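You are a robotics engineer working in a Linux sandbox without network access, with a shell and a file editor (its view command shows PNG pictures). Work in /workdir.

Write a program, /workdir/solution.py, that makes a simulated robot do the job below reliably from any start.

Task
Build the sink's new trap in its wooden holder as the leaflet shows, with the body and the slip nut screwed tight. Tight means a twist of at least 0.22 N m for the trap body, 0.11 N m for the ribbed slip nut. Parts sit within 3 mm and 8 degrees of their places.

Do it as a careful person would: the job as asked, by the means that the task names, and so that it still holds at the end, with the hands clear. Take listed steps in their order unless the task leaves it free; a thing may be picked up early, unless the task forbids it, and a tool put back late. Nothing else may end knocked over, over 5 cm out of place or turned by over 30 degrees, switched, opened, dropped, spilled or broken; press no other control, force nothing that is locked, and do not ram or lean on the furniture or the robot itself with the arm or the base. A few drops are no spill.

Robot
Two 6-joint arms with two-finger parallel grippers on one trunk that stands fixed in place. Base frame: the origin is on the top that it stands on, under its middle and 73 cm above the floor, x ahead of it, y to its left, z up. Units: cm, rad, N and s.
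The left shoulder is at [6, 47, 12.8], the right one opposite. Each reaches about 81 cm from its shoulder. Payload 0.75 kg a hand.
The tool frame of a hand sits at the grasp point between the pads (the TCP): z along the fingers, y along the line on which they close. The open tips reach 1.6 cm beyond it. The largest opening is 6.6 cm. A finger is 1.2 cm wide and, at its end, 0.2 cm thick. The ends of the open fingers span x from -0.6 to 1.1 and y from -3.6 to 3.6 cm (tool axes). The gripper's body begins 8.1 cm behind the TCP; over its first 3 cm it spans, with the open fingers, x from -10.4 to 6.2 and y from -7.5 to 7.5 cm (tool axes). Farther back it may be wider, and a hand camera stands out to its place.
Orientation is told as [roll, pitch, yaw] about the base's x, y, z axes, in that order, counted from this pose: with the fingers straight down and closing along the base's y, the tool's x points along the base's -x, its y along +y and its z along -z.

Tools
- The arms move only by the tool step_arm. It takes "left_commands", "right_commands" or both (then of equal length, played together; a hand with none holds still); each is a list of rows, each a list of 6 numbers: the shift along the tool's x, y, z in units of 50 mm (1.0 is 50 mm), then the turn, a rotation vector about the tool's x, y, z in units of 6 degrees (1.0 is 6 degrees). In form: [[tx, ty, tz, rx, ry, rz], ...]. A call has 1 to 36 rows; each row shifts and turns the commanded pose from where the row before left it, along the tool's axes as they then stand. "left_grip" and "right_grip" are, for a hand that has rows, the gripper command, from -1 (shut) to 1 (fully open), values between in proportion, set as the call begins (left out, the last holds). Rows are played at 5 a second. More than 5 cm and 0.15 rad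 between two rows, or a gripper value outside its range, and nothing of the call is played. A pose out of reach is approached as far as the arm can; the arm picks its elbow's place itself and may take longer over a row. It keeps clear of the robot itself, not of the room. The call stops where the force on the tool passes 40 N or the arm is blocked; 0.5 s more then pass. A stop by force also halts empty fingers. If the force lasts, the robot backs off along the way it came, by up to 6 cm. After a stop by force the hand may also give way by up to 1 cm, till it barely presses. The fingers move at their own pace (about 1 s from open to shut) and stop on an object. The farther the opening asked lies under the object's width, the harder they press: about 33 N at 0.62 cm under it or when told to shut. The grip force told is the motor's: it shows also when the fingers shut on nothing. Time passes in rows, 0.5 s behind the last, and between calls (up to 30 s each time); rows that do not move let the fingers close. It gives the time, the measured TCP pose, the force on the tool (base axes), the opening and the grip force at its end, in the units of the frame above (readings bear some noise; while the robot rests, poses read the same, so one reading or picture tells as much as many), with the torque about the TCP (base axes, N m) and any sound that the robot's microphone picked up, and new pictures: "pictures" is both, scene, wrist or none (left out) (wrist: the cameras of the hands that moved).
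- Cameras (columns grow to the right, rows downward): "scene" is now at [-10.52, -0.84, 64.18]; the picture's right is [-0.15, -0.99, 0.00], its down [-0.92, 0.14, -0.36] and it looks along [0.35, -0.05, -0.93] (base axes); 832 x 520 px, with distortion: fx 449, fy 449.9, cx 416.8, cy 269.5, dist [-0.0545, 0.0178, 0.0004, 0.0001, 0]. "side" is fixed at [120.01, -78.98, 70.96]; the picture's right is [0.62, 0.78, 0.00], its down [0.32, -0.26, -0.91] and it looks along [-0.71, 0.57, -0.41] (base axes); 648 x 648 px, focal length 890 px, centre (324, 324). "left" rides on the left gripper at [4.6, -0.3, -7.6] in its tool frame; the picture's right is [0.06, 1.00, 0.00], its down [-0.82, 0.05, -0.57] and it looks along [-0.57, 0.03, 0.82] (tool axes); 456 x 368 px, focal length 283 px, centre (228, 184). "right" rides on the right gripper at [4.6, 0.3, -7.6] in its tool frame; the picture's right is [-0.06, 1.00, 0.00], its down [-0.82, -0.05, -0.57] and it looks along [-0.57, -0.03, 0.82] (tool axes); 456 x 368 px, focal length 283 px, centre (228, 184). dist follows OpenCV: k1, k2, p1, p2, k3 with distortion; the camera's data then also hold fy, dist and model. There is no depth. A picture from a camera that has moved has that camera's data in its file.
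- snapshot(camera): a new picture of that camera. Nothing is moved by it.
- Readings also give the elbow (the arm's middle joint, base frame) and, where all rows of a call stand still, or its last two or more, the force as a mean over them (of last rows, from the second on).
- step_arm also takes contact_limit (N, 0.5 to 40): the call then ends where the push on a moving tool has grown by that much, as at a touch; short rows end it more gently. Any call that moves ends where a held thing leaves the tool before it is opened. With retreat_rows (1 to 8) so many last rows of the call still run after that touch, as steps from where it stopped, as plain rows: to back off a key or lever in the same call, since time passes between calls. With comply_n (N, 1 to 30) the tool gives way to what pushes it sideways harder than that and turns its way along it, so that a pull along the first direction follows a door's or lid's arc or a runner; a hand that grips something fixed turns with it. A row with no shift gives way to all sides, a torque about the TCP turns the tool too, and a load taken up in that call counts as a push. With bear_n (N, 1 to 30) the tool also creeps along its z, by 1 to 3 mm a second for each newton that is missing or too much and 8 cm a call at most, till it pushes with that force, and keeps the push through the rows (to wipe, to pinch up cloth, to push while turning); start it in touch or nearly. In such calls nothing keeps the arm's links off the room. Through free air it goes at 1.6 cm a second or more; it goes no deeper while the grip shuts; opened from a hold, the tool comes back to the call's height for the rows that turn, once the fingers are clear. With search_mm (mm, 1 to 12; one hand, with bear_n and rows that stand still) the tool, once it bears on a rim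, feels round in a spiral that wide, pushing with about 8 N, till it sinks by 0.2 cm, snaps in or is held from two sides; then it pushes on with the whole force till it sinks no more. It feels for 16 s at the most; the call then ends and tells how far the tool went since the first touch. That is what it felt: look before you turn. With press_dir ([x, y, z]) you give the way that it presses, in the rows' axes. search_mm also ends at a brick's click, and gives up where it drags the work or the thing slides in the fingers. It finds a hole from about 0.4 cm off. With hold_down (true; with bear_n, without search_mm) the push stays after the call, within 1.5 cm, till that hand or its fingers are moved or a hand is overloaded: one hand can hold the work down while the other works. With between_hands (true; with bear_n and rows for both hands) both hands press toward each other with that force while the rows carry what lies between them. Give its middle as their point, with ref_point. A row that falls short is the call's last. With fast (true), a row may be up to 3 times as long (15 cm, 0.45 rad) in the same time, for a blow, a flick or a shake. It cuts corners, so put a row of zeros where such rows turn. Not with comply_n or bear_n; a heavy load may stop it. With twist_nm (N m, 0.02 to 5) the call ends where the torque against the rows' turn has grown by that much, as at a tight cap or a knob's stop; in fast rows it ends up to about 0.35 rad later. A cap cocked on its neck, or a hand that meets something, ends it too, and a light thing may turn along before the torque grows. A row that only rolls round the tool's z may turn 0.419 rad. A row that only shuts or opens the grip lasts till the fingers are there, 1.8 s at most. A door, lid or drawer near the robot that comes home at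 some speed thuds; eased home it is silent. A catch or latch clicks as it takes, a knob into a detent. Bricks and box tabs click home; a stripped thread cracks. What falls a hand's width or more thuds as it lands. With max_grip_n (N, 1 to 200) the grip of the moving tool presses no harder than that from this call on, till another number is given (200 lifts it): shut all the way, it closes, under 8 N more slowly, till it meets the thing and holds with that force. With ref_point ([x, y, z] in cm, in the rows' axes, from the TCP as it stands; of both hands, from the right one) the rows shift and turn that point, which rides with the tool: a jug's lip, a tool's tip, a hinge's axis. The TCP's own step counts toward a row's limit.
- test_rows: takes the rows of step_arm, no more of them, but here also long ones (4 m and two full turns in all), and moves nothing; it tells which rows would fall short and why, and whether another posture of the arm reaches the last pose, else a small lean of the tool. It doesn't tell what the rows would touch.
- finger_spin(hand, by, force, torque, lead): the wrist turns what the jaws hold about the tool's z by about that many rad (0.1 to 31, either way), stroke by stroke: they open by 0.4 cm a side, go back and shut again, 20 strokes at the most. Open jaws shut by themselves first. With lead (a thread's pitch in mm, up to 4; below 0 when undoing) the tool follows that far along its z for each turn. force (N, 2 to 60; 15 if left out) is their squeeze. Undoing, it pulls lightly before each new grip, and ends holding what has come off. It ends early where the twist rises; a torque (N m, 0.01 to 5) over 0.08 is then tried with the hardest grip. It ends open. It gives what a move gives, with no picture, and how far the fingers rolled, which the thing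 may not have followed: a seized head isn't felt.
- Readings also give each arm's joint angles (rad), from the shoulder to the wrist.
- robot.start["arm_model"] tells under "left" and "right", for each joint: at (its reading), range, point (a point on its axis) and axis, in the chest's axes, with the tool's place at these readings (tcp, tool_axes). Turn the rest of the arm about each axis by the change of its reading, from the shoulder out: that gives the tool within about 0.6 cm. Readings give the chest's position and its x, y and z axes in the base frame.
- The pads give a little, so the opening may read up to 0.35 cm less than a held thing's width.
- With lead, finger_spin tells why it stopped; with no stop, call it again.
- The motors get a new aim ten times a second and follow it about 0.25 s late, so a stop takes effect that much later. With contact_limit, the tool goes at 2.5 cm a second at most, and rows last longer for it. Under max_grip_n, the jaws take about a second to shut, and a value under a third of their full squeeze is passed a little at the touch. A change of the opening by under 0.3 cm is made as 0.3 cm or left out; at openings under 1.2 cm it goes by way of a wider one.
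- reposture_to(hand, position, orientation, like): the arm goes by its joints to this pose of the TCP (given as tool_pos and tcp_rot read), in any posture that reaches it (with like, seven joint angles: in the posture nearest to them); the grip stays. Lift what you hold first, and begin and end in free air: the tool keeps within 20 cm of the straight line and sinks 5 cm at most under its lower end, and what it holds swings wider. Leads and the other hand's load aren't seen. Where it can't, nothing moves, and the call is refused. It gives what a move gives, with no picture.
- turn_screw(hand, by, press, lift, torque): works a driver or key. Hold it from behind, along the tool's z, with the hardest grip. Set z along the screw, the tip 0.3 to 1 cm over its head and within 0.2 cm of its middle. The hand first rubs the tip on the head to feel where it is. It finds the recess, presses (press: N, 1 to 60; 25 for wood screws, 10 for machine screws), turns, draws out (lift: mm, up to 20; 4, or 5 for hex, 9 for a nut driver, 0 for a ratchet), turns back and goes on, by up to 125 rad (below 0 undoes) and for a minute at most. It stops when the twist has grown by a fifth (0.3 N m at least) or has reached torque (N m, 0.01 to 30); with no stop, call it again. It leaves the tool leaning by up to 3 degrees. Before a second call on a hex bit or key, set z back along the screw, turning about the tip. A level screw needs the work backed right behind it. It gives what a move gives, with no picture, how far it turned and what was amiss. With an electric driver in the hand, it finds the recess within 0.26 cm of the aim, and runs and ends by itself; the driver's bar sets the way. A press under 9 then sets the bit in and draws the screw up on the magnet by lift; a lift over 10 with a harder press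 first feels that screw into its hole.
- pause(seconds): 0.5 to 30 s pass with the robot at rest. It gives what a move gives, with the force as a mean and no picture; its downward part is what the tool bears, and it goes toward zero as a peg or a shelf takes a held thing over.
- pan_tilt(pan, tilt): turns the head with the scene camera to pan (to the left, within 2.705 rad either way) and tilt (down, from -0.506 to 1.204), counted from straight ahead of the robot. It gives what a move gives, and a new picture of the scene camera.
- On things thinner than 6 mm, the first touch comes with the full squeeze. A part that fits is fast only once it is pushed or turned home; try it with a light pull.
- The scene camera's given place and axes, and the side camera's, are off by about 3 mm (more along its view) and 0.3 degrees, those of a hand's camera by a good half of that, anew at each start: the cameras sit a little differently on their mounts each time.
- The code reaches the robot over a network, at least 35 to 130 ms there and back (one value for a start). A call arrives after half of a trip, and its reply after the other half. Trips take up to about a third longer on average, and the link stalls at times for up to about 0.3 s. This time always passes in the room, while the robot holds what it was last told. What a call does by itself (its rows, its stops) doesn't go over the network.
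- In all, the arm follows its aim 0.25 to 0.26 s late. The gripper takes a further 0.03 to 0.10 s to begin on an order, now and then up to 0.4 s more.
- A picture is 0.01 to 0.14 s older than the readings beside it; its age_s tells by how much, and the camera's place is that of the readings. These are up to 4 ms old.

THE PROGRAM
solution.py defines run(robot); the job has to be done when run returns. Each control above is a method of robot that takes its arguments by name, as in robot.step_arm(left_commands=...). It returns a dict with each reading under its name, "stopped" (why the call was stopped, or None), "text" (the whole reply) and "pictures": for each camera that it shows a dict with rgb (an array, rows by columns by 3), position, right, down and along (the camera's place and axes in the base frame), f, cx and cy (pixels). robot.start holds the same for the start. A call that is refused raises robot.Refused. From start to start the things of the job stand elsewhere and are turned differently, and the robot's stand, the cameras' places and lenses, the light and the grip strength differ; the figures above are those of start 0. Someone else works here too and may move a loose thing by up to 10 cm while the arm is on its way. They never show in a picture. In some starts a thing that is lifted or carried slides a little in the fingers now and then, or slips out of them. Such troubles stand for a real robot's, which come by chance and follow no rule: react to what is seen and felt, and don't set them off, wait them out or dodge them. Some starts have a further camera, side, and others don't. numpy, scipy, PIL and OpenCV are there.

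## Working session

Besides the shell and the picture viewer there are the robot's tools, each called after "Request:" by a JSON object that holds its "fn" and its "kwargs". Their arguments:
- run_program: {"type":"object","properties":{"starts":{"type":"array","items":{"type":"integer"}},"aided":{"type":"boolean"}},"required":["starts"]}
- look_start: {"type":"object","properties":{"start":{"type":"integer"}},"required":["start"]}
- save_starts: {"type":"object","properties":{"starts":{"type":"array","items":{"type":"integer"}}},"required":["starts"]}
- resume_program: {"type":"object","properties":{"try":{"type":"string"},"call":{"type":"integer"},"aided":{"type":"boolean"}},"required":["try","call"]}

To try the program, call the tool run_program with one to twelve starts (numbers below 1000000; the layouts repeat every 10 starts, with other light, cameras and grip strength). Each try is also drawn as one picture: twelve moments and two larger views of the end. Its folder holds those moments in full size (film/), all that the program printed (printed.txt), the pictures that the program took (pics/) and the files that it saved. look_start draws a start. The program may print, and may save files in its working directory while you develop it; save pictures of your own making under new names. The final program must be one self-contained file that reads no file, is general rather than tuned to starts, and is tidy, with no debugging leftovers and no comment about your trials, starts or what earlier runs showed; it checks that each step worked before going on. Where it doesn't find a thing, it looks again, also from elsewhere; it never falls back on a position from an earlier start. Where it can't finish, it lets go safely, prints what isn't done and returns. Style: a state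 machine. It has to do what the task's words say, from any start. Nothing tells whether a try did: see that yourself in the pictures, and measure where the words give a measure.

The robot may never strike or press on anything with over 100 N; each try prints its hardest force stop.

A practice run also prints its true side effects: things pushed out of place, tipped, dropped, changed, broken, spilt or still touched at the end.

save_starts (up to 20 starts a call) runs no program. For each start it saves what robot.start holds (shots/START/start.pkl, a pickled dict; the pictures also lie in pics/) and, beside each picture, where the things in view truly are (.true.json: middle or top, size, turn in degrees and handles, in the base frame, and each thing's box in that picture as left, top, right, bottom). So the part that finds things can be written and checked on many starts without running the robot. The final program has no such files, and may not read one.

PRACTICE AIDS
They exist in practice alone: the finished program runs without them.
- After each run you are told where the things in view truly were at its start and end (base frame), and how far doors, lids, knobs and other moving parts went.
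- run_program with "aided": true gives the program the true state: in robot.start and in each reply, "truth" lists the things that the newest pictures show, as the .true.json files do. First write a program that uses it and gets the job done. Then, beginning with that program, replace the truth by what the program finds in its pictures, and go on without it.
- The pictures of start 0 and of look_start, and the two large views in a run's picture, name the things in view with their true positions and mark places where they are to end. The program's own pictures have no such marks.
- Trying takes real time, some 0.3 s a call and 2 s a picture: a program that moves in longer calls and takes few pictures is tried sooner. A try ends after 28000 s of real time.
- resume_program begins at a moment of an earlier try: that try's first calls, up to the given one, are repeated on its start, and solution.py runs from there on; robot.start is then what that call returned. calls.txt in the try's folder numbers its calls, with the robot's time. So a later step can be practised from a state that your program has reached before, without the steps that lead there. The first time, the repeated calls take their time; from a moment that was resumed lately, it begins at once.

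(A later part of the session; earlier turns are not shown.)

```bash
cd /workdir/dev; cat s10_geom.py s20_parts.py
```

```text
import collections
import contextlib
import copy
import itertools
import math

import cv2
import numpy as np
from scipy.linalg import block_diag
from scipy.spatial import ConvexHull
from scipy.spatial.transform import Rotation

# ---------------------------------------------------------------- geometry
# Lengths are in cm, angles in rad; a pose is a 4 x 4 matrix.

UP = np.array([0.0, 0.0, 1.0])
FINGERS_DOWN = np.diag([-1.0, 1.0, -1.0])


def pose(position=(0.0, 0.0, 0.0), axes=None):
    out = np.eye(4)
    out[:3, 3] = position
    if axes is not None:
        out[:3, :3] = axes
    return out


def turn(vector):
    return Rotation.from_rotvec(vector).as_matrix()


def turn_vector(axes):
    return Rotation.from_matrix(axes).as_rotvec()


def about_z(angle):
    return turn(UP * angle)


def inverse(frame):
    return pose(-frame[:3, :3].T @ frame[:3, 3], frame[:3, :3].T)


def carry(frame, points):
    return np.asarray(points, float) @ frame[:3, :3].T + frame[:3, 3]


def nudged(frame, twist):
    """The frame shifted by twist[:3] and turned about its own origin by twist[3:]."""
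    return pose(frame[:3, 3] + twist[:3], turn(twist[3:]) @ frame[:3, :3])


def twist_between(first, second):
    return np.r_[second[:3, 3] - first[:3, 3], turn_vector(second[:3, :3] @ first[:3, :3].T)]


def wrap(angle, period=2 * math.pi):
    return (angle + period / 2) % period - period / 2


def norm(vector):
    return float(np.linalg.norm(vector))


def unit(vectors):
    return vectors / np.maximum(np.linalg.norm(vectors, axis=-1, keepdims=True), 1e-9)


def heading(frame):
    return math.atan2(frame[1, 0], frame[0, 0])


def lean(frame):
    return math.acos(min(1.0, abs(frame[2, 2])))


def turn_onto(first, second):
    """The least rotation that lays one direction on another."""
    axis = np.cross(first, second)
    return turn(unit(axis) * math.atan2(norm(axis), float(first @ second)))


def lever(arm):
    """Turns a twist about one point into the twist about a point that lies this far from it."""
    out = np.eye(6)
    out[:3, 3:] = np.cross(np.eye(3), arm).T
    return out


def spread(level=0.0, height=0.0, tilt=0.0, yaw=0.0):
    """The covariance of a twist with these standard deviations."""
    return np.diag(np.array([level, level, height, tilt, tilt, yaw]) ** 2 + 1e-10)


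def raised(frame, height):
    return pose(frame[:3, 3] + UP * height, frame[:3, :3])


def distance(planes, points):
    """How far points lie outside a convex block, given by its planes; below zero inside."""
    return (points @ planes[:, :-1].T + planes[:, -1]).max(-1)


def circle(count, start=0.0):
    angles = start + np.arange(count) * 2 * math.pi / count
    return np.c_[np.cos(angles), np.sin(angles), np.zeros(count)]


# ---------------------------------------------------------------- shapes
# A piece gives points on its edges with their tangents, and tells which points it hides from an eye.
# Its bulk lies within its convex blocks, which are spanned by its corners.

SKIN = 0.03
ROOMY = 4.0


def planes_round(points):
    return np.unique(np.round(ConvexHull(points).equations, 5), axis=0)


class Round:
    """A turned piece about z: circular edges (r, z), outlined walls (r, z0, z1), tubes (r_in, r_out, z0, z1)."""

    def __init__(self, rims=(), walls=(), tubes=(), frame=None):
        self.rims, self.walls, self.tubes = rims, walls, tubes
        self.frame = np.eye(4) if frame is None else frame
        rings = [circle(12) * outer * 1.02 + UP * height
                 for _, outer, low, high in tubes for height in np.linspace(low, high, 2 + int((high - low) / 2.5))]
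        self.corners = carry(self.frame, np.reshape(rings, (-1, 3)))
        self.blocks = [planes_round(self.corners)] if tubes else []

    def edges(self, eye, step):
        eye = carry(inverse(self.frame), eye)
        points, tangents = [np.zeros((0, 3))], [np.zeros((0, 3))]
        for radius, height in self.rims:
            out = circle(max(12, int(2 * math.pi * round(radius, 1) / step)))
            points.append(out * radius + UP * height)
            tangents.append(np.cross(UP, out))
        reach, bearing = math.hypot(eye[0], eye[1]), math.atan2(eye[1], eye[0])
        for radius, low, high in self.walls:
            if reach > 1.15 * radius:
                count = max(2, int(round(high - low, 1) / step))
                heights = low + (high - low) * (np.arange(count) + 0.5) / count
                for side in (-1, 1):
                    foot = circle(1, bearing + side * math.acos(radius / reach)) * radius
                    points.append(foot + heights[:, None] * UP)
                    tangents.append(np.tile(UP, (count, 1)))
        return carry(self.frame, np.vstack(points)), np.vstack(tangents) @ self.frame[:3, :3].T

    def hides(self, points, eye):
        back = inverse(self.frame)
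        points = carry(back, points)
        ray = carry(back, eye) - points
        rise = np.where(np.abs(ray[:, 2]) < 1e-6, 1e-6, ray[:, 2])
        nearest = -(points[:, :2] * ray[:, :2]).sum(1) / np.maximum((ray[:, :2] ** 2).sum(1), 1e-9)
        hidden = np.zeros(len(points), bool)

        def reach(share):
            return np.hypot(points[:, 0] + share * ray[:, 0], points[:, 1] + share * ray[:, 1])

        for inner, outer, low, high in self.tubes:
            a, b = (low + SKIN - points[:, 2]) / rise, (high - SKIN - points[:, 2]) / rise
            first, last = np.maximum(np.minimum(a, b), 0.0), np.minimum(np.maximum(a, b), 1.0)
            hidden |= ((first < last) & (reach(np.clip(nearest, first, last)) < outer - SKIN)
                       & (np.maximum(reach(first), reach(last)) > inner + SKIN))
        return hidden


class Flat:
    """A piece with straight edges (pairs of points) and convex blocks (their corners)."""

    def __init__(self, lines=(), blocks=()):
        self.lines = [np.array(line, float) for line in lines]
        self.corners = np.vstack([np.zeros((0, 3))] + list(blocks))
        self.blocks = [planes_round(block) for block in blocks]

    def edges(self, eye, step):
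        points, tangents = [np.zeros((0, 3))], [np.zeros((0, 3))]
        for first, last in self.lines:
            count = max(2, int(round(norm(last - first), 1) / step))
            points.append(first + (last - first) * ((np.arange(count) + 0.5) / count)[:, None])
            tangents.append(np.tile(unit(last - first), (count, 1)))
        return np.vstack(points), np.vstack(tangents)

    def hides(self, points, eye):
        hidden = np.zeros(len(points), bool)
        for planes in self.blocks:
            start = points @ planes[:, :3].T + planes[:, 3] + SKIN
            slope = (eye - points) @ planes[:, :3].T
            share = -start / np.where(np.abs(slope) < 1e-9, 1e-9, slope)
            first = np.where(slope <= -1e-9, share, 0.0).max(1).clip(0.0)
            last = np.where(slope > -1e-9, share, 1.0).min(1).clip(None, 1.0)
            hidden |= first < last
        return hidden


def loop(corners):
    return [(corners[i], corners[(i + 1) % len(corners)]) for i in range(len(corners))]


def hexagon(across_flats, height, start=0.0):
    return circle(6, start) * across_flats / math.sqrt(3) + UP * height


def oblong(length, width, height):
    return np.array([(x * length / 2, y * width / 2, height) for x, y in ((1, 1), (-1, 1), (-1, -1), (1, -1))])


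def prism(lower, upper):
    return Flat(loop(lower) + loop(upper) + list(zip(lower, upper)), [np.vstack([lower, upper])])


class Body:
    """A shape (a list of pieces) at a pose; doubt is the covariance of that pose, as a twist."""

    def __init__(self, name, pieces, frame, doubt=None):
        self.name, self.pieces, self.frame = name, pieces, frame
        self.doubt = spread() if doubt is None else doubt
        self.corners = np.vstack([piece.corners for piece in pieces])
        self.radius = np.linalg.norm(self.corners, axis=1).max(initial=0.0)
        self.support, self.seen = 0.0, 0

    def edges(self, eye, step):
        eye = carry(inverse(self.frame), eye)
        found = [piece.edges(eye, step) for piece in self.pieces]
        return np.vstack([points for points, _ in found]), np.vstack([tangents for _, tangents in found])

    def hides(self, points, eye):
        back = inverse(self.frame)
        points, eye = carry(back, points), carry(back, eye)
        hidden = np.linalg.norm(np.cross(unit(points - eye), eye), axis=1) < self.radius
        if hidden.any():
            hidden[hidden] = np.any([piece.hides(points[hidden], eye) for piece in self.pieces], axis=0)
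        return hidden

    def clearance(self, points):
        """How far the nearest of these points is from it, about."""
        points = carry(inverse(self.frame), points)
        points = points[np.linalg.norm(points, axis=1) < self.radius + ROOMY]
        return min(distance(planes, points).min(initial=ROOMY) for piece in self.pieces for planes in piece.blocks)


# ---------------------------------------------------------------- the things


def cup_shape():
    lower, upper = hexagon(4.0, 0.1, math.pi / 6), hexagon(4.0, 1.55, math.pi / 6)
    return [Round(rims=[(2.105, 6.0), (2.45, 6.0), (2.9, 4.6), (2.9, 2.4)], walls=[(2.9, 2.4, 4.6)],
                  tubes=[(2.105, 2.45, 4.5, 6.0), (2.105, 2.9, 2.4, 4.6), (0, 2.55, 2.0, 2.5), (0, 2.2, 1.55, 2.1)]),
            Flat(loop(lower) + list(zip(lower, upper)), [np.vstack([lower, upper])])]


def seal_shape():
    return [Round(rims=[(2.49, 0.31), (2.91, 0.31), (2.49, 0.09), (2.91, 0.09)], tubes=[(2.49, 2.91, 0.09, 0.31)])]


def body_shape():
    return [Round(rims=[(1.645, 6.7), (2.055, 6.8), (2.9, 4.3), (2.9, 0.0), (2.6, 4.6)], walls=[(2.9, 0.0, 4.3)],
                  tubes=[(1.75, 2.055, 6.0, 6.8), (1.645, 2.055, 4.3, 6.7), (1.3, 2.9, 0.0, 4.3), (1.3, 2.6, 0.0, 4.6)]),
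            Round(rims=[(1.29, 5.41)], walls=[(1.29, 2.9, 5.41)], tubes=[(0, 1.29, 2.0, 5.41)],
                  frame=pose((0, 0, 2.72), turn([0, math.pi / 2, 0])))]


def pipe_shape():
    return [Round(rims=[(1.335, 7.5), (1.5, 7.5), (1.6, 0.1)], walls=[(1.6, 0.1, 7.4)],
                  tubes=[(1.335, 1.5, 0.0, 7.5), (1.335, 1.6, 0.1, 7.4)])]


def washer_shape():
    return [Round(rims=[(1.65, 0.72), (2.03, 0.8), (2.03, 0.0), (1.65, 0.08)],
                  tubes=[(1.65, 2.03, 0.08, 0.72), (1.74, 2.03, 0.0, 0.8)])]


def nut_shape():
    return [Round(rims=[(1.655, 2.4), (2.4, 2.4), (2.6, 2.2), (2.6, 0.0), (2.14, 0.0)], walls=[(2.6, 0.0, 2.2)],
                  tubes=[(1.655, 2.4, 2.2, 2.4), (2.14, 2.57, 0.0, 2.2)])]


def fitting_shape():
    return [Round(rims=[(2.735, 3.89), (2.0, 3.71), (1.27, 0.0), (1.87, 1.55)], walls=[(1.27, 0.0, 1.55), (1.87, 1.55, 2.9)],
                  tubes=[(0, 1.27, 0.0, 1.65), (0, 1.87, 1.55, 3.6), (0, 2.3, 3.25, 3.6), (0, 2.735, 3.6, 3.71)])]


def holder_shape():
    start = math.pi / 2
    foot, top = hexagon(8.41, 0.56, start), hexagon(8.41, 2.02, start)
    floor, throat, mouth = hexagon(4.14, 0.56, start), hexagon(4.14, 1.78, start), hexagon(4.48, 2.02, start)
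    under, plate = oblong(14.92, 11.44, 0.0), oblong(14.92, 11.44, 0.56)
    rings = (foot, top, floor, throat, mouth)
    sides = [np.array([ring[j] for ring in rings for j in (i, (i + 1) % 6)]) for i in range(6)]
    lines = [line for ring in rings + (under, plate) for line in loop(ring)]
    screws = [Round(rims=[(0.45, 0.6)], frame=pose(spot)) for spot in oblong(12.58, 9.1, 0.0)]
    return [Flat(lines, [np.vstack([under, plate])] + sides)] + screws


def leaflet_shape():
    """It leans back along x from its bottom edge."""
    return [Flat(blocks=[[(x, y, z) for x, z in ((0, 0), (19.3, 0), (13.5, 26.5), (19.3, 26.5)) for y in (-21, 21)]])]


def post(foot, top, radius):
    return np.vstack([circle(10) * radius + end for end in (foot, top)])


def finger_shape(opening):
    """Both fingers in the tool's frame, a little too fat, with the edges that the hand's camera sees."""
    lines, blocks = [], []
    for side in (-1, 1):
        pad = opening / 2
        lines += [[(0.756, side * pad, 1.6), (-0.05, side * pad, 1.6)],
                  [(-0.15, side * pad, 1.6), (-0.677, side * pad, -1.5)],
                  [(0.856, side * (pad + 0.15), 1.6), (1.298, side * (pad + 1.577), -1.0)]]
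        blocks.append([(x, side * (pad + y), z) for z, xs, ys in ((1.7, (-0.25, 0.96), (-0.08, 0.35)),
                                                                  (-5.0, (-1.4, 2.1), (-0.08, 4.0)))
                       for x in xs for y in ys])
    return Flat(lines), Flat(blocks=blocks)


PAD = np.array([0.3, 0.0, 1.2])


def hand_points(opening):
    """Points all over the hand, in the tool's frame."""
    fingers = [(x * (1 + 0.16 * back) + 0.35, side * (opening / 2 + y * (0.3 + 0.5 * min(back, 7.0))), 1.6 - back)
               for back in np.arange(0.0, 9.0, 1.2) for x in (-0.55, 0.55) for y in (0, 1) for side in (-1, 1)]
    x, y = (grid.ravel() for grid in np.meshgrid(np.linspace(-10.4, 6.2, 9), np.linspace(-7.5, 7.5, 9)))
    cross = (np.abs(y) < 4) | (np.abs(x) < 3)
    body = [np.c_[x, y, np.full(len(x), -back)][cross] for back in (7.5, 11.0, 15.0)]
    return np.vstack([fingers] + body + [circle(10) * 4.5 - UP * back for back in (19.0, 23.0)])


SHAPES = {"holder": holder_shape(), "rest": [prism(oblong(2.75, 8.47, 0.0), oblong(2.75, 8.47, 1.2))],
          "cup": cup_shape(), "seal": seal_shape(), "body": body_shape(), "pipe": pipe_shape(),
          "washer": washer_shape(), "nut": nut_shape(), "fitting": fitting_shape(),
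          "leaflet": leaflet_shape(),
          "pole": [Flat(blocks=[post((0, 0, 0), (0, 0, 4), 5.2), post((0, 0, 4), (-0.5, 0, 11), 3.8),
                                post((-0.8, 0, 11), (-13.5, 0, 50), 2.0)])],
          "arm foot": [Flat(blocks=[post((0, 0, 0), (0, 0, 1.5), 11.0), post((0, 0, 0), (0, 0, 16), 6.5),
                                    post((-14, 0, 0), (-10, 0, 7), 7.0)])]}

# grip: the tool's height over the part's foot; force: of that grip; width: the least opening that holds it.
# on: the part that guides it. The foot's height over the table: mouth where it meets that part, lands where it
# comes to rest, home at the end. twist: what tight means, in N m.
# least: the share of its edges that a true sighting finds at the least.
Part = collections.namedtuple("Part", "colour height grip force width on mouth lands home twist least")
PARTS = {"cup": Part("pale", 6.0, 6.0, 200, 3.6, "holder", 2.02, 0.56, 0.56, 0.0, 0.5),
         "seal": Part("dark", 0.4, 1.45, 200, 0.12, "cup", 6.75, 6.6, 5.16, 0.0, 0.45),
         "body": Part("pale", 6.8, 6.8, 200, 2.8, "cup", 6.56, 6.25, 5.6, 0.22, 0.5),
         "pipe": Part("pale", 7.5, 6.5, 200, 1.9, "body", 12.4, 10.2, 10.2, 0.0, 0.45),
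         "washer": Part("red", 0.8, 1.75, 5, 2.8, "pipe", 17.7, 12.4, 12.4, 0.0, 0.42),
         "nut": Part("pale", 2.4, 2.2, 200, 3.8, "pipe", 17.7, 12.1, 11.17, 0.11, 0.48),
         "fitting": Part("pale", 3.9, 4.15, 200, 2.8, "pipe", 17.7, 16.1, 16.1, 0.0, 0.45)}

# The tilts at which a part that has fallen over comes to rest, each with where along its axis it is then gripped.
ON_SIDE, UPSIDE_DOWN = math.pi / 2, math.pi
FALLS = {"cup": {1.2: 3.5, ON_SIDE: 3.5, UPSIDE_DOWN: 3.5}, "seal": {}, "body": {ON_SIDE: 6.0, UPSIDE_DOWN: 0.5},
         "pipe": {ON_SIDE: 3.75}, "washer": {ON_SIDE: 0.4}, "nut": {ON_SIDE: 1.1, UPSIDE_DOWN: 1.1},
         "fitting": {1.19: 3.75, UPSIDE_DOWN: 2.0}}
TWO_ENDED = ("pipe", "washer")
SPOUT_DOWN = 1.26
THREAD_LEAD = 0.29
SEAL_WALL = 2.65
REST_HEIGHT = 1.2

# How the seal may lie on the cup, in the cup's frame: flat on its shoulder, or else slanted over its rim.
SEAL_LIES = [pose(UP * 4.6)] + [
    pose(low * aside + UP * height, turn(np.cross(UP, low) * tilt)) @ pose(UP * -0.2) for low in circle(16)
    for tilt, aside, height in ((0.26, 0.05, 5.6), (0.36, 0.3, 5.8), (0.38, 0.55, 5.8), (0.55, 0.8, 5.7), (0.72, 1.1, 5.55))]


def sighted(body):
    return body.support >= (PARTS[body.name].least if body.name in PARTS else 0.45)


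def apart(first, second):
    return norm(first.frame[:3, 3] - second.frame[:3, 3])


def tilt_of(frame):
    return math.acos(np.clip(frame[2, 2], -1.0, 1.0))


def fallen(body):
    return bool(FALLS[body.name]) and tilt_of(body.frame) > 0.6


def resting(name, axes):
    """The pose of a part, so turned, that rests on the table with its middle over the origin."""
    lowest = 0.0 if axes[2, 2] > 0.999 else (Body(name, SHAPES[name], pose()).corners @ axes[2]).min()
    return pose(np.r_[-axes[:2, 2] * PARTS[name].height / 2, -lowest], axes)


def ways_to_rest(name, tilts):
    """For each way in which a part may rest at these tilts, its poses about the origin."""
    ways = [[pose(UP * REST_HEIGHT)]] if name == "seal" else []
    for tilt in tilts:
        on_end = abs(math.sin(tilt)) < 0.1
        yaws = [0.0] if on_end and name != "body" else np.arange(24) * math.pi / 12
        for spin in (-SPOUT_DOWN, SPOUT_DOWN) if name == "body" and not on_end else (0.0,):
            ways.append([resting(name, about_z(yaw) @ turn([0, tilt, 0]) @ about_z(spin)) for yaw in yaws])
    return ways
```

```bash
cd /workdir/dev; cat s30_view.py s35_fit.py s50_scene.py
```

```text
# ---------------------------------------------------------------- pictures


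class View:
    """A picture with its camera; frame holds the picture's right, down and along as columns.

    doubt is the covariance of that frame, and riders are bodies, in the camera's frame, that block its sight.
    """

    def __init__(self, picture):
        left, _, right = np.linalg.svd(np.array([picture["right"], picture["down"], picture["along"]], float).T)
        self.frame = pose(picture["position"], left @ right)
        self.focal = np.array([picture["f"], picture.get("fy", picture["f"])])
        self.centre = np.array([picture["cx"], picture["cy"]]) - 0.5
        self.dist = np.array(picture.get("dist", np.zeros(5)), float)
        self.rgb = np.asarray(picture["rgb"], np.float32)
        self.size = np.array(self.rgb.shape[1::-1])
        self.smooth = cv2.GaussianBlur(self.rgb, (0, 0), 0.6)
        self.light = cv2.GaussianBlur(255 * (self.rgb / 255) ** 2.2, (0, 0), 0.6)
        self.slopes = None
        self.doubt = spread()
        self.riders = []

    @property
    def eye(self):
        return self.frame[:3, 3]

    def project(self, points):
        local = (points - self.eye) @ self.frame[:3, :3]
        flat = (local[..., :2] / np.maximum(local[..., 2:], 1e-3)).clip(-1.6, 1.6)
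        if self.dist.any():
            k1, k2, p1, p2, k3 = self.dist
            x, y = flat[..., 0], flat[..., 1]
            rr = x * x + y * y
            gain = 1 + rr * (k1 + rr * (k2 + rr * k3))
            flat = np.stack([x * gain + 2 * p1 * x * y + p2 * (rr + 2 * x * x),
                             y * gain + p1 * (rr + 2 * y * y) + 2 * p2 * x * y], -1)
        return flat * self.focal + self.centre

    def shows(self, points, border=3.0):
        pixels = self.project(points)
        return (((points - self.eye) @ self.frame[:3, 2] > 1.0)
                & (pixels > border).all(-1) & (pixels < self.size - 1 - border).all(-1))

    def sees(self, points, bodies=()):
        """Which of these points are in the picture and hidden neither by the bodies nor by the riders."""
        seen = self.shows(points)
        for body in bodies:
            if seen.any():
                seen[seen] = ~body.hides(points[seen], self.eye)
        for rider in self.riders:
            if seen.any():
                seen[seen] = ~rider.hides(carry(inverse(self.frame), points[seen]), np.zeros(3))
        return seen

    def on_level(self, pixels, height):
        """Where the rays through these pixels meet a level plane."""
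        matrix = np.array([[self.focal[0], 0, self.centre[0]], [0, self.focal[1], self.centre[1]], [0, 0, 1]])
        flat = cv2.undistortPoints(np.asarray(pixels, np.float64).reshape(-1, 1, 2), matrix, self.dist)[:, 0]
        rays = np.c_[flat, np.ones(len(flat))] @ self.frame[:3, :3].T
        return self.eye + rays * ((height - self.eye[2]) / np.minimum(rays[:, 2], -1e-3))[:, None]

    @staticmethod
    def sample(image, pixels):
        spots = pixels.reshape(-1, 2).astype(np.float32)
        padded = np.zeros((-(-max(len(spots), 1) // 1024) * 1024, 2), np.float32)
        padded[:len(spots)] = spots
        values = cv2.remap(image, padded.reshape(-1, 1024, 2), None, cv2.INTER_LINEAR, borderMode=cv2.BORDER_REPLICATE)
        return values.reshape((-1,) + image.shape[2:])[:len(spots)].reshape(pixels.shape[:-1] + image.shape[2:])

    def slope_field(self):
        """Edge strength (0 to 1) times the cosine and sine of twice the edge normal's angle, a little spread."""
        if self.slopes is None:
            dx = cv2.Sobel(self.smooth, cv2.CV_32F, 1, 0) / 8
            dy = cv2.Sobel(self.smooth, cv2.CV_32F, 0, 1) / 8
            field = np.dstack([(dx * dx - dy * dy).sum(2), 2 * (dx * dy).sum(2)])
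            power = np.linalg.norm(field, axis=2, keepdims=True)
            self.slopes = cv2.GaussianBlur(field / (power + 50.0), (0, 0), 0.8)
        return self.slopes

    def outline(self, body, others=(), spacing=4.0):
        """The body's edge points in sight: points and tangents in its own frame."""
        step = spacing * norm(body.frame[:3, 3] + 2 * body.frame[:3, 2] - self.eye) / self.focal[0]
        points, tangents = body.edges(self.eye, step)
        world = carry(body.frame, points)
        along = tangents @ body.frame[:3, :3].T
        keep = self.sees(world, [body] + [other for other in others if other is not body])
        keep &= np.abs((unit(world - self.eye) * along).sum(1)) < 0.96
        return points[keep], tangents[keep]

    def trace(self, frame, points, tangents):
        """Pixels and picture normals of edge points given in a body's frame."""
        pixels = self.project(carry(frame, points))
        along = unit(self.project(carry(frame, points + 0.01 * tangents)) - pixels)
        return pixels, np.stack([along[..., 1], -along[..., 0]], -1)

    def match(self, pixels, normals):
        """How well edges of these directions lie at these pixels, as a mean over the last but one axis."""
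        field = self.sample(self.slope_field(), pixels)
        fit = (field[..., 0] * (normals[..., 0] ** 2 - normals[..., 1] ** 2)
               + field[..., 1] * 2 * normals[..., 0] * normals[..., 1])
        return (fit * ((pixels > 0) & (pixels < self.size - 1)).all(-1)).mean(-1)

    def find_edges(self, pixels, normals, reach):
        """For each pixel the offset along its normal to the likeliest edge, and that edge's weight."""
        offsets = np.arange(-reach - 1.5, reach + 1.75, 0.5)
        along = np.stack([-normals[:, 1], normals[:, 0]], -1)
        spots = pixels[:, None] + offsets[None, :, None] * normals[:, None]
        rows = [self.sample(self.light, spots + side * along[:, None]) for side in (-1.2, 0.0, 1.2)]
        profile = sum(rows) / 3
        across = np.linalg.norm(profile[:, 4:] - profile[:, :-4], axis=2) / 2
        sideways = np.linalg.norm(rows[2] - rows[0], axis=2)[:, 2:-2] / 2.4
        before, here, after = across[:, :-2], across[:, 1:-1], across[:, 2:]
        places = offsets[3:-3] + 0.25 * (after - before) / np.maximum(2 * here - before - after, 1e-3)
        gain = 2.2 * ((profile[:, 3:-3].mean(2) + 1.0) / 255) ** 0.545
        strength = here / gain
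        weights = strength ** 2 / (strength ** 2 + 25.0)
        weights *= (here >= before) & (here > after) & (strength > 2.0) & (sideways[:, 1:-1] < 0.5 * here + gain)
        best = np.argmax(weights * np.exp(-0.5 * (places.clip(-99, 99) / (0.6 * reach)) ** 2), axis=1)
        index = np.arange(len(pixels))
        return np.where(weights[index, best] > 0, places[index, best], 0.0), weights[index, best]


class Fit:
    """Moves a camera and some bodies, each within its doubt, till the bodies' edges lie on the picture's."""

    EDGE_NOISE = 0.8

    def __init__(self, view, bodies, others=()):
        self.view, self.others = view, list(bodies) + list(others)
        self.bodies = []
        for body in bodies:
            body.support, body.seen = 0.0, len(view.outline(body, self.others)[0])
            if body.seen >= 8:
                self.bodies.append(body)
        self.movers = [view] + self.bodies
        self.origins = [mover.frame for mover in self.movers]
        self.root = np.linalg.cholesky(block_diag(*[mover.doubt for mover in self.movers]))
        self.state = np.zeros(len(self.root))
        self.information = np.eye(len(self.root))

    def place(self, state):
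        self.state = state
        for mover, origin, twist in zip(self.movers, self.origins, (self.root @ state).reshape(-1, 6)):
            mover.frame = nudged(origin, twist)

    def edges(self, spacing):
        """Pixels and normals of all edges in sight, how the pixels go with the state, and whose they are."""
        view, found = self.view, []
        for index, body in enumerate(self.bodies, 1):
            points, tangents = view.outline(body, self.others, spacing)
            pixels, normals = view.trace(body.frame, points, tangents)
            world = carry(body.frame, points)
            flow = np.stack([view.project(world + 1e-3 * axis) - pixels for axis in np.eye(3)], -1) * 1e3
            slopes = np.zeros((len(points), 2, len(self.root)))
            slopes[..., :6] = -np.concatenate([flow, np.cross((world - view.eye)[:, None], flow)], -1)
            slopes[..., 6 * index:6 * index + 6] = np.concatenate(
                [flow, np.cross((world - body.frame[:3, 3])[:, None], flow)], -1)
            found.append((pixels, normals, slopes @ self.root, np.full(len(points), index)))
        return [np.concatenate(column) for column in zip(*found)]

    def search(self, ways=3, most=40000):
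        """Tries a grid along the ways in which the edges are most in doubt; returns the best match."""
        if not self.bodies:
            return 0.0
        pixels, normals, slopes, _ = self.edges(7.0)
        if len(pixels) < 4:
            return 0.0
        across = (slopes * normals[..., None]).sum(1)
        _, sizes, ways_of = np.linalg.svd(across / math.sqrt(len(pixels)), full_matrices=False)
        sizes, ways_of = sizes[:ways], ways_of[:ways]
        counts = np.floor(3 * sizes / 1.1)
        counts = np.floor(counts / max(1.0, (np.prod(2 * counts + 1) / most) ** (1 / ways)))
        axes = [np.linspace(-3, 3, int(2 * count + 1)) if count else [0.0] for count in counts]
        grid = np.array(list(itertools.product(*axes)))
        flows = (slopes @ ways_of.T).transpose(2, 0, 1).astype(np.float32)
        scores = np.concatenate([self.view.match(pixels + np.tensordot(part, flows, 1), normals)
                                 for part in np.array_split(grid, 1 + len(grid) * len(pixels) // 500000)])
        self.place(self.state + grid[np.argmax(scores - 0.003 * (grid ** 2).sum(1))] @ ways_of)
        return float(scores.max())

    def refine(self, reaches=(4.0, 3.0, 2.0, 1.5, 1.5)):
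        """Returns the share of the edges that were found."""
        for reach in reaches if self.bodies else ():
            pixels, normals, slopes, owners = self.edges(4.0)
            if len(pixels) < 4:
                break
            offsets, strengths = self.view.find_edges(pixels, normals, reach)
            across = (slopes * normals[..., None]).sum(1)
            step = np.zeros(len(self.state))
            for _ in range(4):
                misses = offsets - across @ step
                weights = strengths / (1 + (misses / (0.3 * reach)) ** 2) ** 2 / self.EDGE_NOISE ** 2
                self.information = across.T @ (across * weights[:, None]) + np.eye(len(step))
                step = np.linalg.solve(self.information, across.T @ (weights * offsets) - self.state)
            self.place(self.state + step)
            found = (strengths > 0) & (np.abs(offsets - across @ step) < 0.7)
            for index, body in enumerate(self.bodies, 1):
                body.seen = int((owners == index).sum())
                body.support = float(found[owners == index].sum()) / max(body.seen, 1)
        return sum(body.support * body.seen for body in self.bodies) / max(1, sum(body.seen for body in self.bodies))

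    def solve(self):
        self.search()
        return self.refine()

    def keep(self):
        """Takes over the new poses with their doubts, but for the bodies that are not sighted."""
        doubt = self.root @ np.linalg.solve(self.information, self.root.T)
        for index, mover in enumerate(self.movers):
            if mover is self.view or sighted(mover):
                mover.doubt = doubt[6 * index:6 * index + 6, 6 * index:6 * index + 6] + spread()
            else:
                mover.frame = self.origins[index]

    def undo(self):
        self.place(np.zeros(len(self.state)))


# ---------------------------------------------------------------- finding things


def lattice(xs, ys, step):
    x, y = np.meshgrid(np.arange(xs[0], xs[1] + 1e-6, step), np.arange(ys[0], ys[1] + 1e-6, step), indexing="ij")
    return np.stack([x, y, np.zeros_like(x)], -1)


def disc(radius):
    return cv2.getStructuringElement(cv2.MORPH_ELLIPSE, (2 * radius + 1, 2 * radius + 1))


class Scan:
    """Looks through one view for things on the table, by their colours and edges."""

    STEP = 0.5
    GRID = lattice((-35, 65), (-75, 75), STEP)

    def __init__(self, view, table, known):
        self.view = view
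        bare = self.GRID[(np.abs(self.GRID - (14, 0, 0)) < (15, 40, 1)).all(-1) | (distance(table, self.GRID[..., :2]) < -4)][::7]
        shades = np.log(view.smooth + 6)
        shades -= np.median(view.sample(shades, view.project(bare[view.sees(bare, known)])), axis=0)
        nearby = (2 * round(view.focal[0] / view.eye[2]) + 1,) * 2
        warm, red, light = shades[..., 0] - shades[..., 2], shades[..., 0] - shades[..., 1], shades.mean(2)
        table = (np.abs(warm) < 0.17) & (light > -0.7)
        reddish = (red > 0.35) & (red > 0.65 * warm)
        masks = {"table": table, "red": reddish, "wood": (warm > 0.55) & (red > 0.2) & ~reddish,
                 "dark": (light < cv2.blur(light, nearby) - 0.15) & (light < -0.15) & ~reddish,
                 "pale": (~table & (warm <= 0.55)) * np.clip(1.4 + light, 0.6, 1.0), "paper": ~table & (light > -0.4)}
        self.masks = {name: mask.astype(np.float32) for name, mask in masks.items()}

    def share(self, colour, points, known=()):
        """How much of this colour shows at the points, where no known body is in the way."""
        shares = self.view.sample(self.masks[colour], self.view.project(points))
        shares[shares > 0] *= self.view.sees(points[shares > 0], known)
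        return shares

    def patches(self, colour, height, closing, opening):
        """The outlines of this colour's patches, as if they lay at that height."""
        mask = (self.share(colour, self.GRID + UP * height) > 0.5).astype(np.uint8)
        mask = cv2.morphologyEx(cv2.morphologyEx(mask, cv2.MORPH_CLOSE, disc(closing)), cv2.MORPH_OPEN, disc(opening))
        lines = cv2.findContours(mask, cv2.RETR_EXTERNAL, cv2.CHAIN_APPROX_SIMPLE)[0]
        return [self.GRID[line[:, 0, 1], line[:, 0, 0], :2].astype(np.float32) for line in lines]

    def table_points(self):
        return [patch for patch in self.patches("table", 0.0, 1, 5) if cv2.contourArea(patch) > 30]

    def leaflet(self, table):
        """Its bottom edge is a long line with table before it and a broad sheet of paper behind."""
        blue = self.share("table", self.GRID)
        sheet = ((self.share("paper", self.GRID) > 0.5) | ~self.view.shows(self.GRID)).astype(np.uint8)
        sheet = cv2.morphologyEx(cv2.morphologyEx(sheet, cv2.MORPH_CLOSE, disc(1)), cv2.MORPH_OPEN, disc(8))
        paper = sheet * self.share("paper", self.GRID) * (distance(table, self.GRID[..., :2]) < -2) - blue
        best = Body("leaflet", SHAPES["leaflet"], pose())
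        for yaw in np.radians(np.arange(0, 360, 3)):
            along, across, _ = np.moveaxis(lattice((-22, 22), (-22, 22), self.STEP) @ about_z(yaw), -1, 0)
            strips = [(np.abs(along - side) < 1.25) & (np.abs(across) < 21) for side in (1.25, -1.25)]
            behind, before = (cv2.filter2D(mask.astype(np.float32), -1, strip / strip.sum())
                              for mask, strip in zip((paper, blue), strips))
            score = behind * before * (self.GRID @ about_z(yaw)[:, 0] > 0)
            if score.max() > best.support:
                best.support, best.frame = score.max(), pose(self.GRID.reshape(-1, 3)[score.argmax()], about_z(yaw))
        return best

    def wooden(self, name, table, least_area, most_area, long_axis):
        """The wooden thing of this size whose edges fit best."""
        found = []
        for patch in self.patches("wood", 0.8, 2, 1):
            if least_area < cv2.contourArea(cv2.convexHull(patch)) < most_area and distance(table, patch).max() < 1:
                middle, size, angle = cv2.minAreaRect(patch)
                yaw = math.radians(angle) + (size[0] < size[1]) * math.pi / 2 - long_axis
                body = Body(name, SHAPES[name], pose(middle + (0,), about_z(yaw)), spread(0.5, yaw=0.06))
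                Fit(self.view, [body]).solve()
                found.append(body)
        return max(found, key=lambda body: body.support * min(body.seen, 40), default=None)

    def spots(self, colour, height, table, known):
        """Places, one for each cell of a grid, where something of this colour shows with some table round it."""
        points = self.GRID + UP * height
        inner = cv2.blur(self.share(colour, points, known) * (distance(table, self.GRID[..., :2]) < 0), (9, 9))
        around = cv2.blur(self.share("table", points), (25, 25))
        return self.GRID[::8, ::8][((inner > 0.06) & (around > 0.2))[::8, ::8]]

    def covers(self, name, lies, spot, known):
        """Each lie of a part, moved to where near the spot it has the right colour, which ends where the part does.

        Returns them as (cover from 0 to 1, body), the best first.
        """
        part, eye, found = PARTS[name], self.view.eye, []
        height = np.mean([carry(lie, UP * part.height / 2)[2] for lie in lies])
        points = lattice((-10, 10), (-10, 10), 0.25) + spot + UP * height
        shares = self.share(part.colour, points, known)
        shadows = eye + (points[9:-9, 9:-9] - eye) * eye[2] / (eye[2] - height)
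        for lie in lies:
            body = Body(name, SHAPES[name], pose(spot) @ lie)
            inside = body.hides(shadows.reshape(-1, 3), eye).reshape(shadows.shape[:2])
            near, band = (cv2.dilate(inside.astype(np.uint8), disc(width)) > 0 for width in (1, 5))
            cover, spill = (cv2.matchTemplate(shares, where.astype(np.float32), cv2.TM_CCORR) / max(1, where.sum())
                            for where in (inside, band & ~near))
            scores = cover * (1 - spill)
            best = np.unravel_index(scores.argmax(), scores.shape)
            body.frame = pose(np.r_[(np.array(best) - 9) * 0.25, 0.0]) @ body.frame
            found.append((float(scores.max()), body))
        return sorted(found, key=lambda trial: -trial[0])

    def candidates(self, name, lies, table, known):
        """The poses of a part that suit the colours best, as (cover, body); lies are its poses about the origin."""
        part, places, found = PARTS[name], [], []
        spots = self.spots(part.colour, carry(lies[0], UP * part.height / 2)[2], table, known)
        if len(lies) > 1:
            spots = sorted(spots, key=lambda spot: -self.covers(name, lies[::8], spot, known)[0][0])[:20]
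        for trials in sorted((self.covers(name, lies, spot, known) for spot in spots), key=lambda trials: -trials[0][0]):
            place = trials[0][1].frame[:3, 3]
            if len(places) < 20 and trials[0][0] > 0.1 and all(norm(place - other) > 1.0 for other in places):
                places.append(place)
                found += trials[:3]
        return found

    def colour_of(self, body, known):
        """The share of a part in sight that has its colour."""
        points = carry(body.frame, body.corners * (0.91, 0.91, 1.0))
        points = points[self.view.sees(points, known)]
        return float(self.share(PARTS[body.name].colour, points).mean()) if len(points) > 5 else 0.0
```

```bash
cd /workdir/dev; cat s40_hand.py
```

```text
# ---------------------------------------------------------------- the hands

FULL_OPENING = 6.6
STILL = [0.0] * 6
TURN_WEIGHT = np.array([1.0, 1.0, 1.0, 20.0, 20.0, 20.0])


class Arm:
    """The joint chain of one arm."""

    def __init__(self, start, side):
        model = start["arm_model"][side]
        chest = pose(start["chest position"], np.array(start["chest axes"], float).T)
        self.used = [index for index, axis in enumerate(model["axis"]) if norm(axis) > 0.5]
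        self.axes = unit(np.array(model["axis"], float)[self.used] @ chest[:3, :3].T)
        self.points = carry(chest, np.array(model["point"], float)[self.used])
        self.zero = np.array(model["at"], float)[self.used]
        self.tool = chest @ pose(model["tcp"], np.array(model["tool_axes"], float).T)
        self.shoulder = self.points[1]
        self.upper, self.lower = norm(self.points[2] - self.points[1]), norm(self.points[4] - self.points[2])
        self.wrist_to_tool = norm(self.tool[:3, 3] - self.points[4])

    def forward(self, joints):
        """The tool's pose, and its twist for a turn of each joint."""
        frame, axes, points = np.eye(4), [], []
        for axis, point, angle in zip(self.axes, self.points, joints - self.zero):
            axes.append(frame[:3, :3] @ axis)
            points.append(carry(frame, point))
            rotation = turn(axis * angle)
            frame = frame @ pose(point - rotation @ point, rotation)
        frame = frame @ self.tool
        return frame, np.hstack([np.cross(axes, frame[:3, 3] - points), axes]).T

    def joints_for(self, target):
        joints = self.zero.copy()
        joints[0] += self.axes[0, 2] * wrap(self.bearing(target[:3, 3]) - self.bearing(self.tool[:3, 3]))
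        joints[5] += np.sign(self.axes[5, 2]) * (self.roll(target) - self.roll(self.tool))
        for _ in range(30):
            frame, slopes = self.forward(joints)
            slopes, miss = slopes * TURN_WEIGHT[:, None], twist_between(frame, target) * TURN_WEIGHT
            if norm(miss) < 2e-3:
                break
            step = np.linalg.solve(slopes.T @ slopes + 0.5 * np.eye(6), slopes.T @ miss)
            joints += step / max(1.0, 2.5 * np.abs(step).max())
        return joints

    def bent(self, tool, joints, change):
        """Where the tool, which stands at these joint angles, comes to by a change of them."""
        return tool @ inverse(self.forward(joints)[0]) @ self.forward(joints + change)[0]

    def bearing(self, position):
        return math.atan2(position[1] - self.shoulder[1], position[0] - self.shoulder[0])

    def roll(self, frame):
        """How far the hand is turned from pointing away from the shoulder."""
        return wrap(heading(frame) + math.pi - self.bearing(frame[:3, 3]))

    def upright(self, position, roll):
        return pose(position, about_z(self.bearing(position) + roll) @ FINGERS_DOWN)

    def to_wrist(self, tool):
        return tool[:3, 3] - tool[:3, 2] * self.wrist_to_tool - self.shoulder

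    def spare_reach(self, tool):
        return self.upper + self.lower - norm(self.to_wrist(tool))

    def to_elbow(self, tool):
        wrist = self.to_wrist(tool)
        bend = (self.upper ** 2 + norm(wrist) ** 2 - self.lower ** 2) / (2 * self.upper * norm(wrist))
        rise = math.atan2(wrist[2], norm(wrist[:2])) + math.acos(min(1.0, bend))
        return self.upper * np.r_[unit(wrist[:2]) * math.cos(rise), math.sin(rise)]

    def reaches(self, tool):
        """Whether it takes this pose with ease. Near a straight wrist, the joints could not follow."""
        wrist = self.to_wrist(tool)
        forearm = unit(wrist - self.to_elbow(tool))
        inward = unit(np.cross(np.cross(UP, wrist), forearm))
        return (self.spare_reach(tool) > 1.0 and abs(self.roll(tool)) < 2.8 and norm(wrist[:2]) > 11.0
                and tool[:3, 2] @ inward > 0.25 and tool[:3, 2] @ forearm > -0.5)

    def between(self, first, last, shares):
        """Poses on the straight way between two, with the wrist rolling the way that its joint allows."""
        rolls = self.roll(first), self.roll(last)
        leans = [turn_vector(self.upright(end[:3, 3], roll)[:3, :3].T @ end[:3, :3])
                 for end, roll in zip((first, last), rolls)]
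        return [self.upright(first[:3, 3] * (1 - share) + last[:3, 3] * share, rolls[0] * (1 - share) + rolls[1] * share)
                @ pose(axes=turn(leans[0] * (1 - share) + leans[1] * share)) for share in shares]


class Hand:
    """A hand, with a running estimate of where it truly is.

    The estimate's state: an offset for each joint, a shift of the whole arm, and a twist that holds only near here.
    """

    NEAR_HERE = spread(0.13, 0.13, 0.005, 0.005)
    ASTRAY = block_diag(np.zeros((9, 9)), spread(0.35, 0.3, 0.012, 0.012))
    SLACK = np.array([0.0035, 0.0, 0.005, 0.0, 0.0, 0.0])
    FRICTION = np.array([0.004, 0.0, 0.008, 0.003, 0.002, 0.003])

    def __init__(self, robot, side):
        self.robot, self.side, self.arm = robot, side, Arm(robot.start, side)
        self.error = np.zeros(15)
        self.doubt = block_diag(np.eye(6) * 0.035 ** 2, np.diag([0.3, 0.3, 0.15]) ** 2, self.NEAR_HERE)
        self.held, self.reading, self.calibrated = None, None, False
        self.taken_up, self.droop = np.zeros(6), np.array([0.0, 0.012, -0.008, 0.0, 0.0, 0.0])
        self.read(robot.start)
        self.aim = self.reading
        self.camera = View(robot.start["pictures"][side])
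        self.mount = inverse(self.reading) @ self.camera.frame
        self.free_push = [0.0]

    def read(self, reply):
        side, before = self.side, self.reading
        self.reading = pose(reply[side + "_tool_pos"],
                            Rotation.from_euler("xyz", reply[side + "_tcp_rot"]).as_matrix() @ FINGERS_DOWN)
        self.joints = np.array(reply[side + "_joint angles"], float)[self.arm.used]
        self.opening = reply[side + "_width"]
        self.push, self.twist = reply[side + "_wrist_force"][2], reply[side + "_ft_torque"][2]
        if before is not None:
            moved = twist_between(before, self.reading)
            lasting = np.r_[np.ones(9), np.full(6, math.exp(-(norm(moved[:3]) + 5 * norm(moved[3:])) / 60))]
            self.error *= lasting
            self.doubt *= np.outer(lasting, lasting)
            self.doubt[9:, 9:] += (1 - lasting[-1] ** 2) * self.NEAR_HERE
        return reply

    def extra(self):
        return self.error[9:] + np.r_[self.error[6:9], 0, 0, 0]

    @property
    def pose(self):
        return nudged(self.arm.bent(self.reading, self.joints, self.error[:6]), self.extra())

    @property
    def load(self):
        """The held part's pose in the room."""
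        return self.pose @ self.held.frame

    def reading_for(self, target):
        """What the readings are to tell when the tool truly is at the target."""
        target = nudged(target, -self.extra())
        return self.arm.bent(target, self.arm.joints_for(target), -self.error[:6])

    # ---- seeing

    def picture(self):
        """A new view from the hand's camera, in the tool's frame."""
        view = View(self.robot.snapshot(camera=self.side)["pictures"][self.side])
        view.frame = self.mount
        return view

    def fingers(self):
        return Body("fingers", [finger_shape(self.opening)[1]], np.eye(4))

    def find_mount(self):
        """Tells from the open, empty fingers where the camera sits."""
        view = self.picture()
        view.doubt = spread(0.18, 0.18)
        if Fit(view, [Body("fingers", [finger_shape(self.opening)[0]], np.eye(4))]).solve() < 0.6:
            return False
        self.mount = view.frame
        return True

    def carry_view(self, view, tool):
        """Puts a view of the hand's camera into the room, for this pose of the tool."""
        view.riders = [Body(body.name, body.pieces, inverse(self.mount) @ body.frame)
                       for body in (self.fingers(), self.held) if body]
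        view.frame = tool @ self.mount
        return view

    def set_in_room(self, view):
        """Moves a view from the tool's frame to the room's, and returns how its pose goes with the state."""
        tool = self.pose
        self.carry_view(view, tool)
        slopes = np.hstack([self.arm.forward(self.joints + self.error[:6])[1], np.eye(6, 3), np.eye(6)])
        slopes = lever(view.eye - tool[:3, 3]) @ slopes
        view.doubt = slopes @ self.doubt @ slopes.T + spread(0.01, 0.01, 0.0005, 0.0005)
        return slopes

    def learn(self, view, slopes, prior):
        """Takes over what a fit has found of the camera's pose."""
        gain = self.doubt @ slopes.T @ np.linalg.inv(prior)
        self.doubt -= gain @ (prior - view.doubt) @ gain.T
        self.doubt = (self.doubt + self.doubt.T) / 2
        for _ in range(3):
            self.error += gain @ twist_between(self.pose @ self.mount, view.frame)

    # ---- moving

    def can_go(self, *targets):
        """Asks the robot whether it would get through these poses."""
        aims = [self.aim]
        for target in targets:
            aims += self.arm.between(aims[-1], self.reading_for(target), np.linspace(0.2, 1, 5))
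        reply = self.robot.test_rows(**{self.side + "_commands": self.rows_through(aims[1:])})
        return not reply.get(self.side + " hand would fall short")

    def call(self, rows, opening=None, **options):
        if opening is not None:
            options[self.side + "_grip"] = min(1.0, 2 * opening / FULL_OPENING - 1)
        reply = self.read(self.robot.step_arm(**{self.side + "_commands": rows}, **options))
        if reply["stopped"]:
            self.aim = self.reading
        return reply

    def open(self, opening=FULL_OPENING):
        self.call([STILL] * 4, opening, max_grip_n=200)

    def shut(self, force):
        self.call([STILL] * 6, 0.0, max_grip_n=force)

    def rows_through(self, aims):
        steps = [inverse(before) @ after for before, after in zip([self.aim] + aims, aims)]
        return [np.r_[step[:3, 3] / 5, turn_vector(step[:3, :3]) / math.radians(6)].tolist() for step in steps]

    def play(self, aims, **options):
        """Goes through these commanded poses; returns why it was stopped, if it was."""
        for first in range(0, len(aims), 36):
            part = aims[first:first + 36]
            rows = self.rows_through(part)
            steps = [twist_between(before, after) for before, after in zip([self.aim] + part, part)]
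            self.aim = part[-1]
            stopped = self.call(rows, **options)["stopped"]
            for step in steps[-8:]:
                self.taken_up = np.clip(self.taken_up + self.joint_step(step), -self.SLACK, self.SLACK)
            if stopped:
                return stopped
        return None

    def way(self, first, last, pace):
        """Commanded poses from one to another, easing in and out, at most pace cm apart."""
        coarse = self.arm.between(first, last, np.linspace(0, 1, 9))
        turning = max(norm(twist_between(a, b)[3:]) for a, b in zip(coarse, coarse[1:])) * 8
        count = max(1, math.ceil(1.8 * max(norm(last[:3, 3] - first[:3, 3]) / pace, turning / 0.13)))
        shares = np.arange(1, count + 1) / count
        return self.arm.between(first, last, shares - 0.125 * np.sin(2 * math.pi * shares))

    def lag(self, tool, senses):
        """How far the joints stay behind their command, under the arm's weight and when going these ways."""
        lags = self.droop + self.FRICTION * senses
        lags[1] += norm((tool[:3, 3] - self.arm.shoulder)[:2]) * (0.00024 * senses[1] - 0.0006)
        return lags

    def move(self, *targets, pace=4.5):
        """Takes the tool truly through these poses, with the command ahead of the joints by their lag."""
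        tools = [self.reading]
        for target in targets:
            tools += self.way(tools[-1], self.reading_for(target), pace)
        joints = [self.arm.joints_for(tool) for tool in tools]
        senses, aims = np.zeros(6), [self.aim]
        for tool, before, after in zip(tools[1:], joints, joints[1:]):
            senses = np.clip(senses + (after - before) / 0.002, -1, 1)
            aim = self.arm.bent(tool, after, self.lag(tool, senses))
            step = twist_between(aims[-1], aim)
            count = math.ceil(max(norm(step[:3]) / 4.9, norm(step[3:]) / 0.148, 0.1))
            aims += [nudged(aims[-1], step * row / count) for row in range(1, count + 1)]
        stopped = self.play(aims[1:] + aims[-1:])
        if not stopped:
            self.droop += 0.7 * np.clip(joints[-1] - self.arm.joints_for(self.reading), -0.015, 0.015)
        return stopped

    def joint_step(self, twist):
        slopes = self.arm.forward(self.joints + self.error[:6])[1] * TURN_WEIGHT[:, None]
        return np.linalg.solve(slopes.T @ slopes + 0.05 * np.eye(6), slopes.T @ (twist * TURN_WEIGHT))

    def shift(self, twist, pace=0.35, **options):
        """Moves the tool by a small twist; a joint that has to reverse gets its slack on top."""
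        step = self.joint_step(np.asarray(twist, float))
        step += np.where(np.abs(step) > 0.001, self.SLACK * np.sign(step) - self.taken_up, 0.0)
        return self.play(self.way(self.aim, self.arm.bent(self.aim, self.arm.joints_for(self.aim), step), pace), **options)

    def miss(self, target):
        """The shift that is left to the target, taken at the held part's foot if there is one."""
        foot = self.held.frame if self.held else np.eye(4)
        return (target @ foot - self.pose @ foot)[:3, 3]

    def sink(self, target, step, turning=False):
        """One step down that also puts the tool sideways right. The wrist's joints are too coarse for fine turns."""
        twist = twist_between(self.pose, target)
        if not turning and norm(twist[3:]) < 0.03:
            twist = np.r_[self.miss(target), 0.0, 0.0, 0.0]
        return self.shift(np.r_[0.75 * twist[:2], -step, 0.75 * twist[3:]])

    def extra_push(self):
        """How much harder the hand is pushed up than in a free descent."""
        return self.push - float(np.median(self.free_push[-5:]))

    def lower_to(self, target, within=0.06):
        """Comes straight down to the target in shrinking steps, so that no joint has to reverse on the way.

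        Returns whether the way was free.
        """
        most_aside = norm(self.miss(target)[:2]) + 0.8
        for count in range(12):
            miss = self.miss(target)
            left, lined_up = -miss[2], norm(miss[:2]) < within
            if norm(miss[:2]) > most_aside:
                return False
            if left < (0.12 if lined_up else -0.1):
                break
            step = 0.6 * left if left > 0.6 or not lined_up else left
            if self.sink(target, min(2.0, max(0.1, step)), turning=left > 0.8) or count and self.extra_push() > 7:
                return False
            self.free_push.append(self.push)
        return True

    def land(self, target, ledges=()):
        """Feels its way down the target's axis till it meets something; returns how high over the target that is.

        It takes short steps at the target and at the heights of the ledges.
        """
        above = -self.miss(target)[2]
        while above > -0.45:
            step = 0.25 if min(abs(above - ledge - 0.1) for ledge in (0.0, *ledges)) < 0.7 else 0.55
            aim = pose(target[:3, 3] + self.axis_of(target) * max(0.0, above - step), target[:3, :3])
            stopped = self.shift([0, 0, -0.15, 0, 0, 0]) if self.extra_push() > 2.5 else self.sink(aim, step)
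            before, above = above, -self.miss(target)[2]
            if stopped or self.extra_push() > (4.5 if before - above < 0.08 else 9.0):
                break
            if self.extra_push() < 1.5:
                self.free_push.append(self.push)
        return above

    def axis_of(self, tool):
        """The way along which the held part comes down to this pose of the tool: its own axis, if it stands."""
        axis = (tool @ self.held.frame)[:3, 2]
        return axis if axis[2] > 0.95 else UP

    def rise(self, height):
        return self.move(raised(self.pose, height), pace=2.5)

    def spin(self, angle):
        """Rolls the free hand fast, clockwise as seen from above."""
        count = max(1, math.ceil(abs(angle) / 0.4))
        return self.play([self.aim @ pose(axes=about_z(angle * row / count)) for row in range(1, count + 1)])

    def roll_by(self, angle, sideways=(0.0, 0.0), down=0.0, speed=0.14, **options):
        """Rolls the hand clockwise, seen from above, at so many rad a row."""
        count = max(1, math.ceil(abs(angle) / speed))
        joints = self.arm.joints_for(self.aim)
        step = self.joint_step(np.r_[sideways, -down, 0.0, 0.0, 0.0])
        step[5] -= angle * np.sign(self.arm.axes[5, 2])
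        return self.play([self.arm.bent(self.aim, joints, step * row / count) for row in range(1, count + 1)], **options)
```

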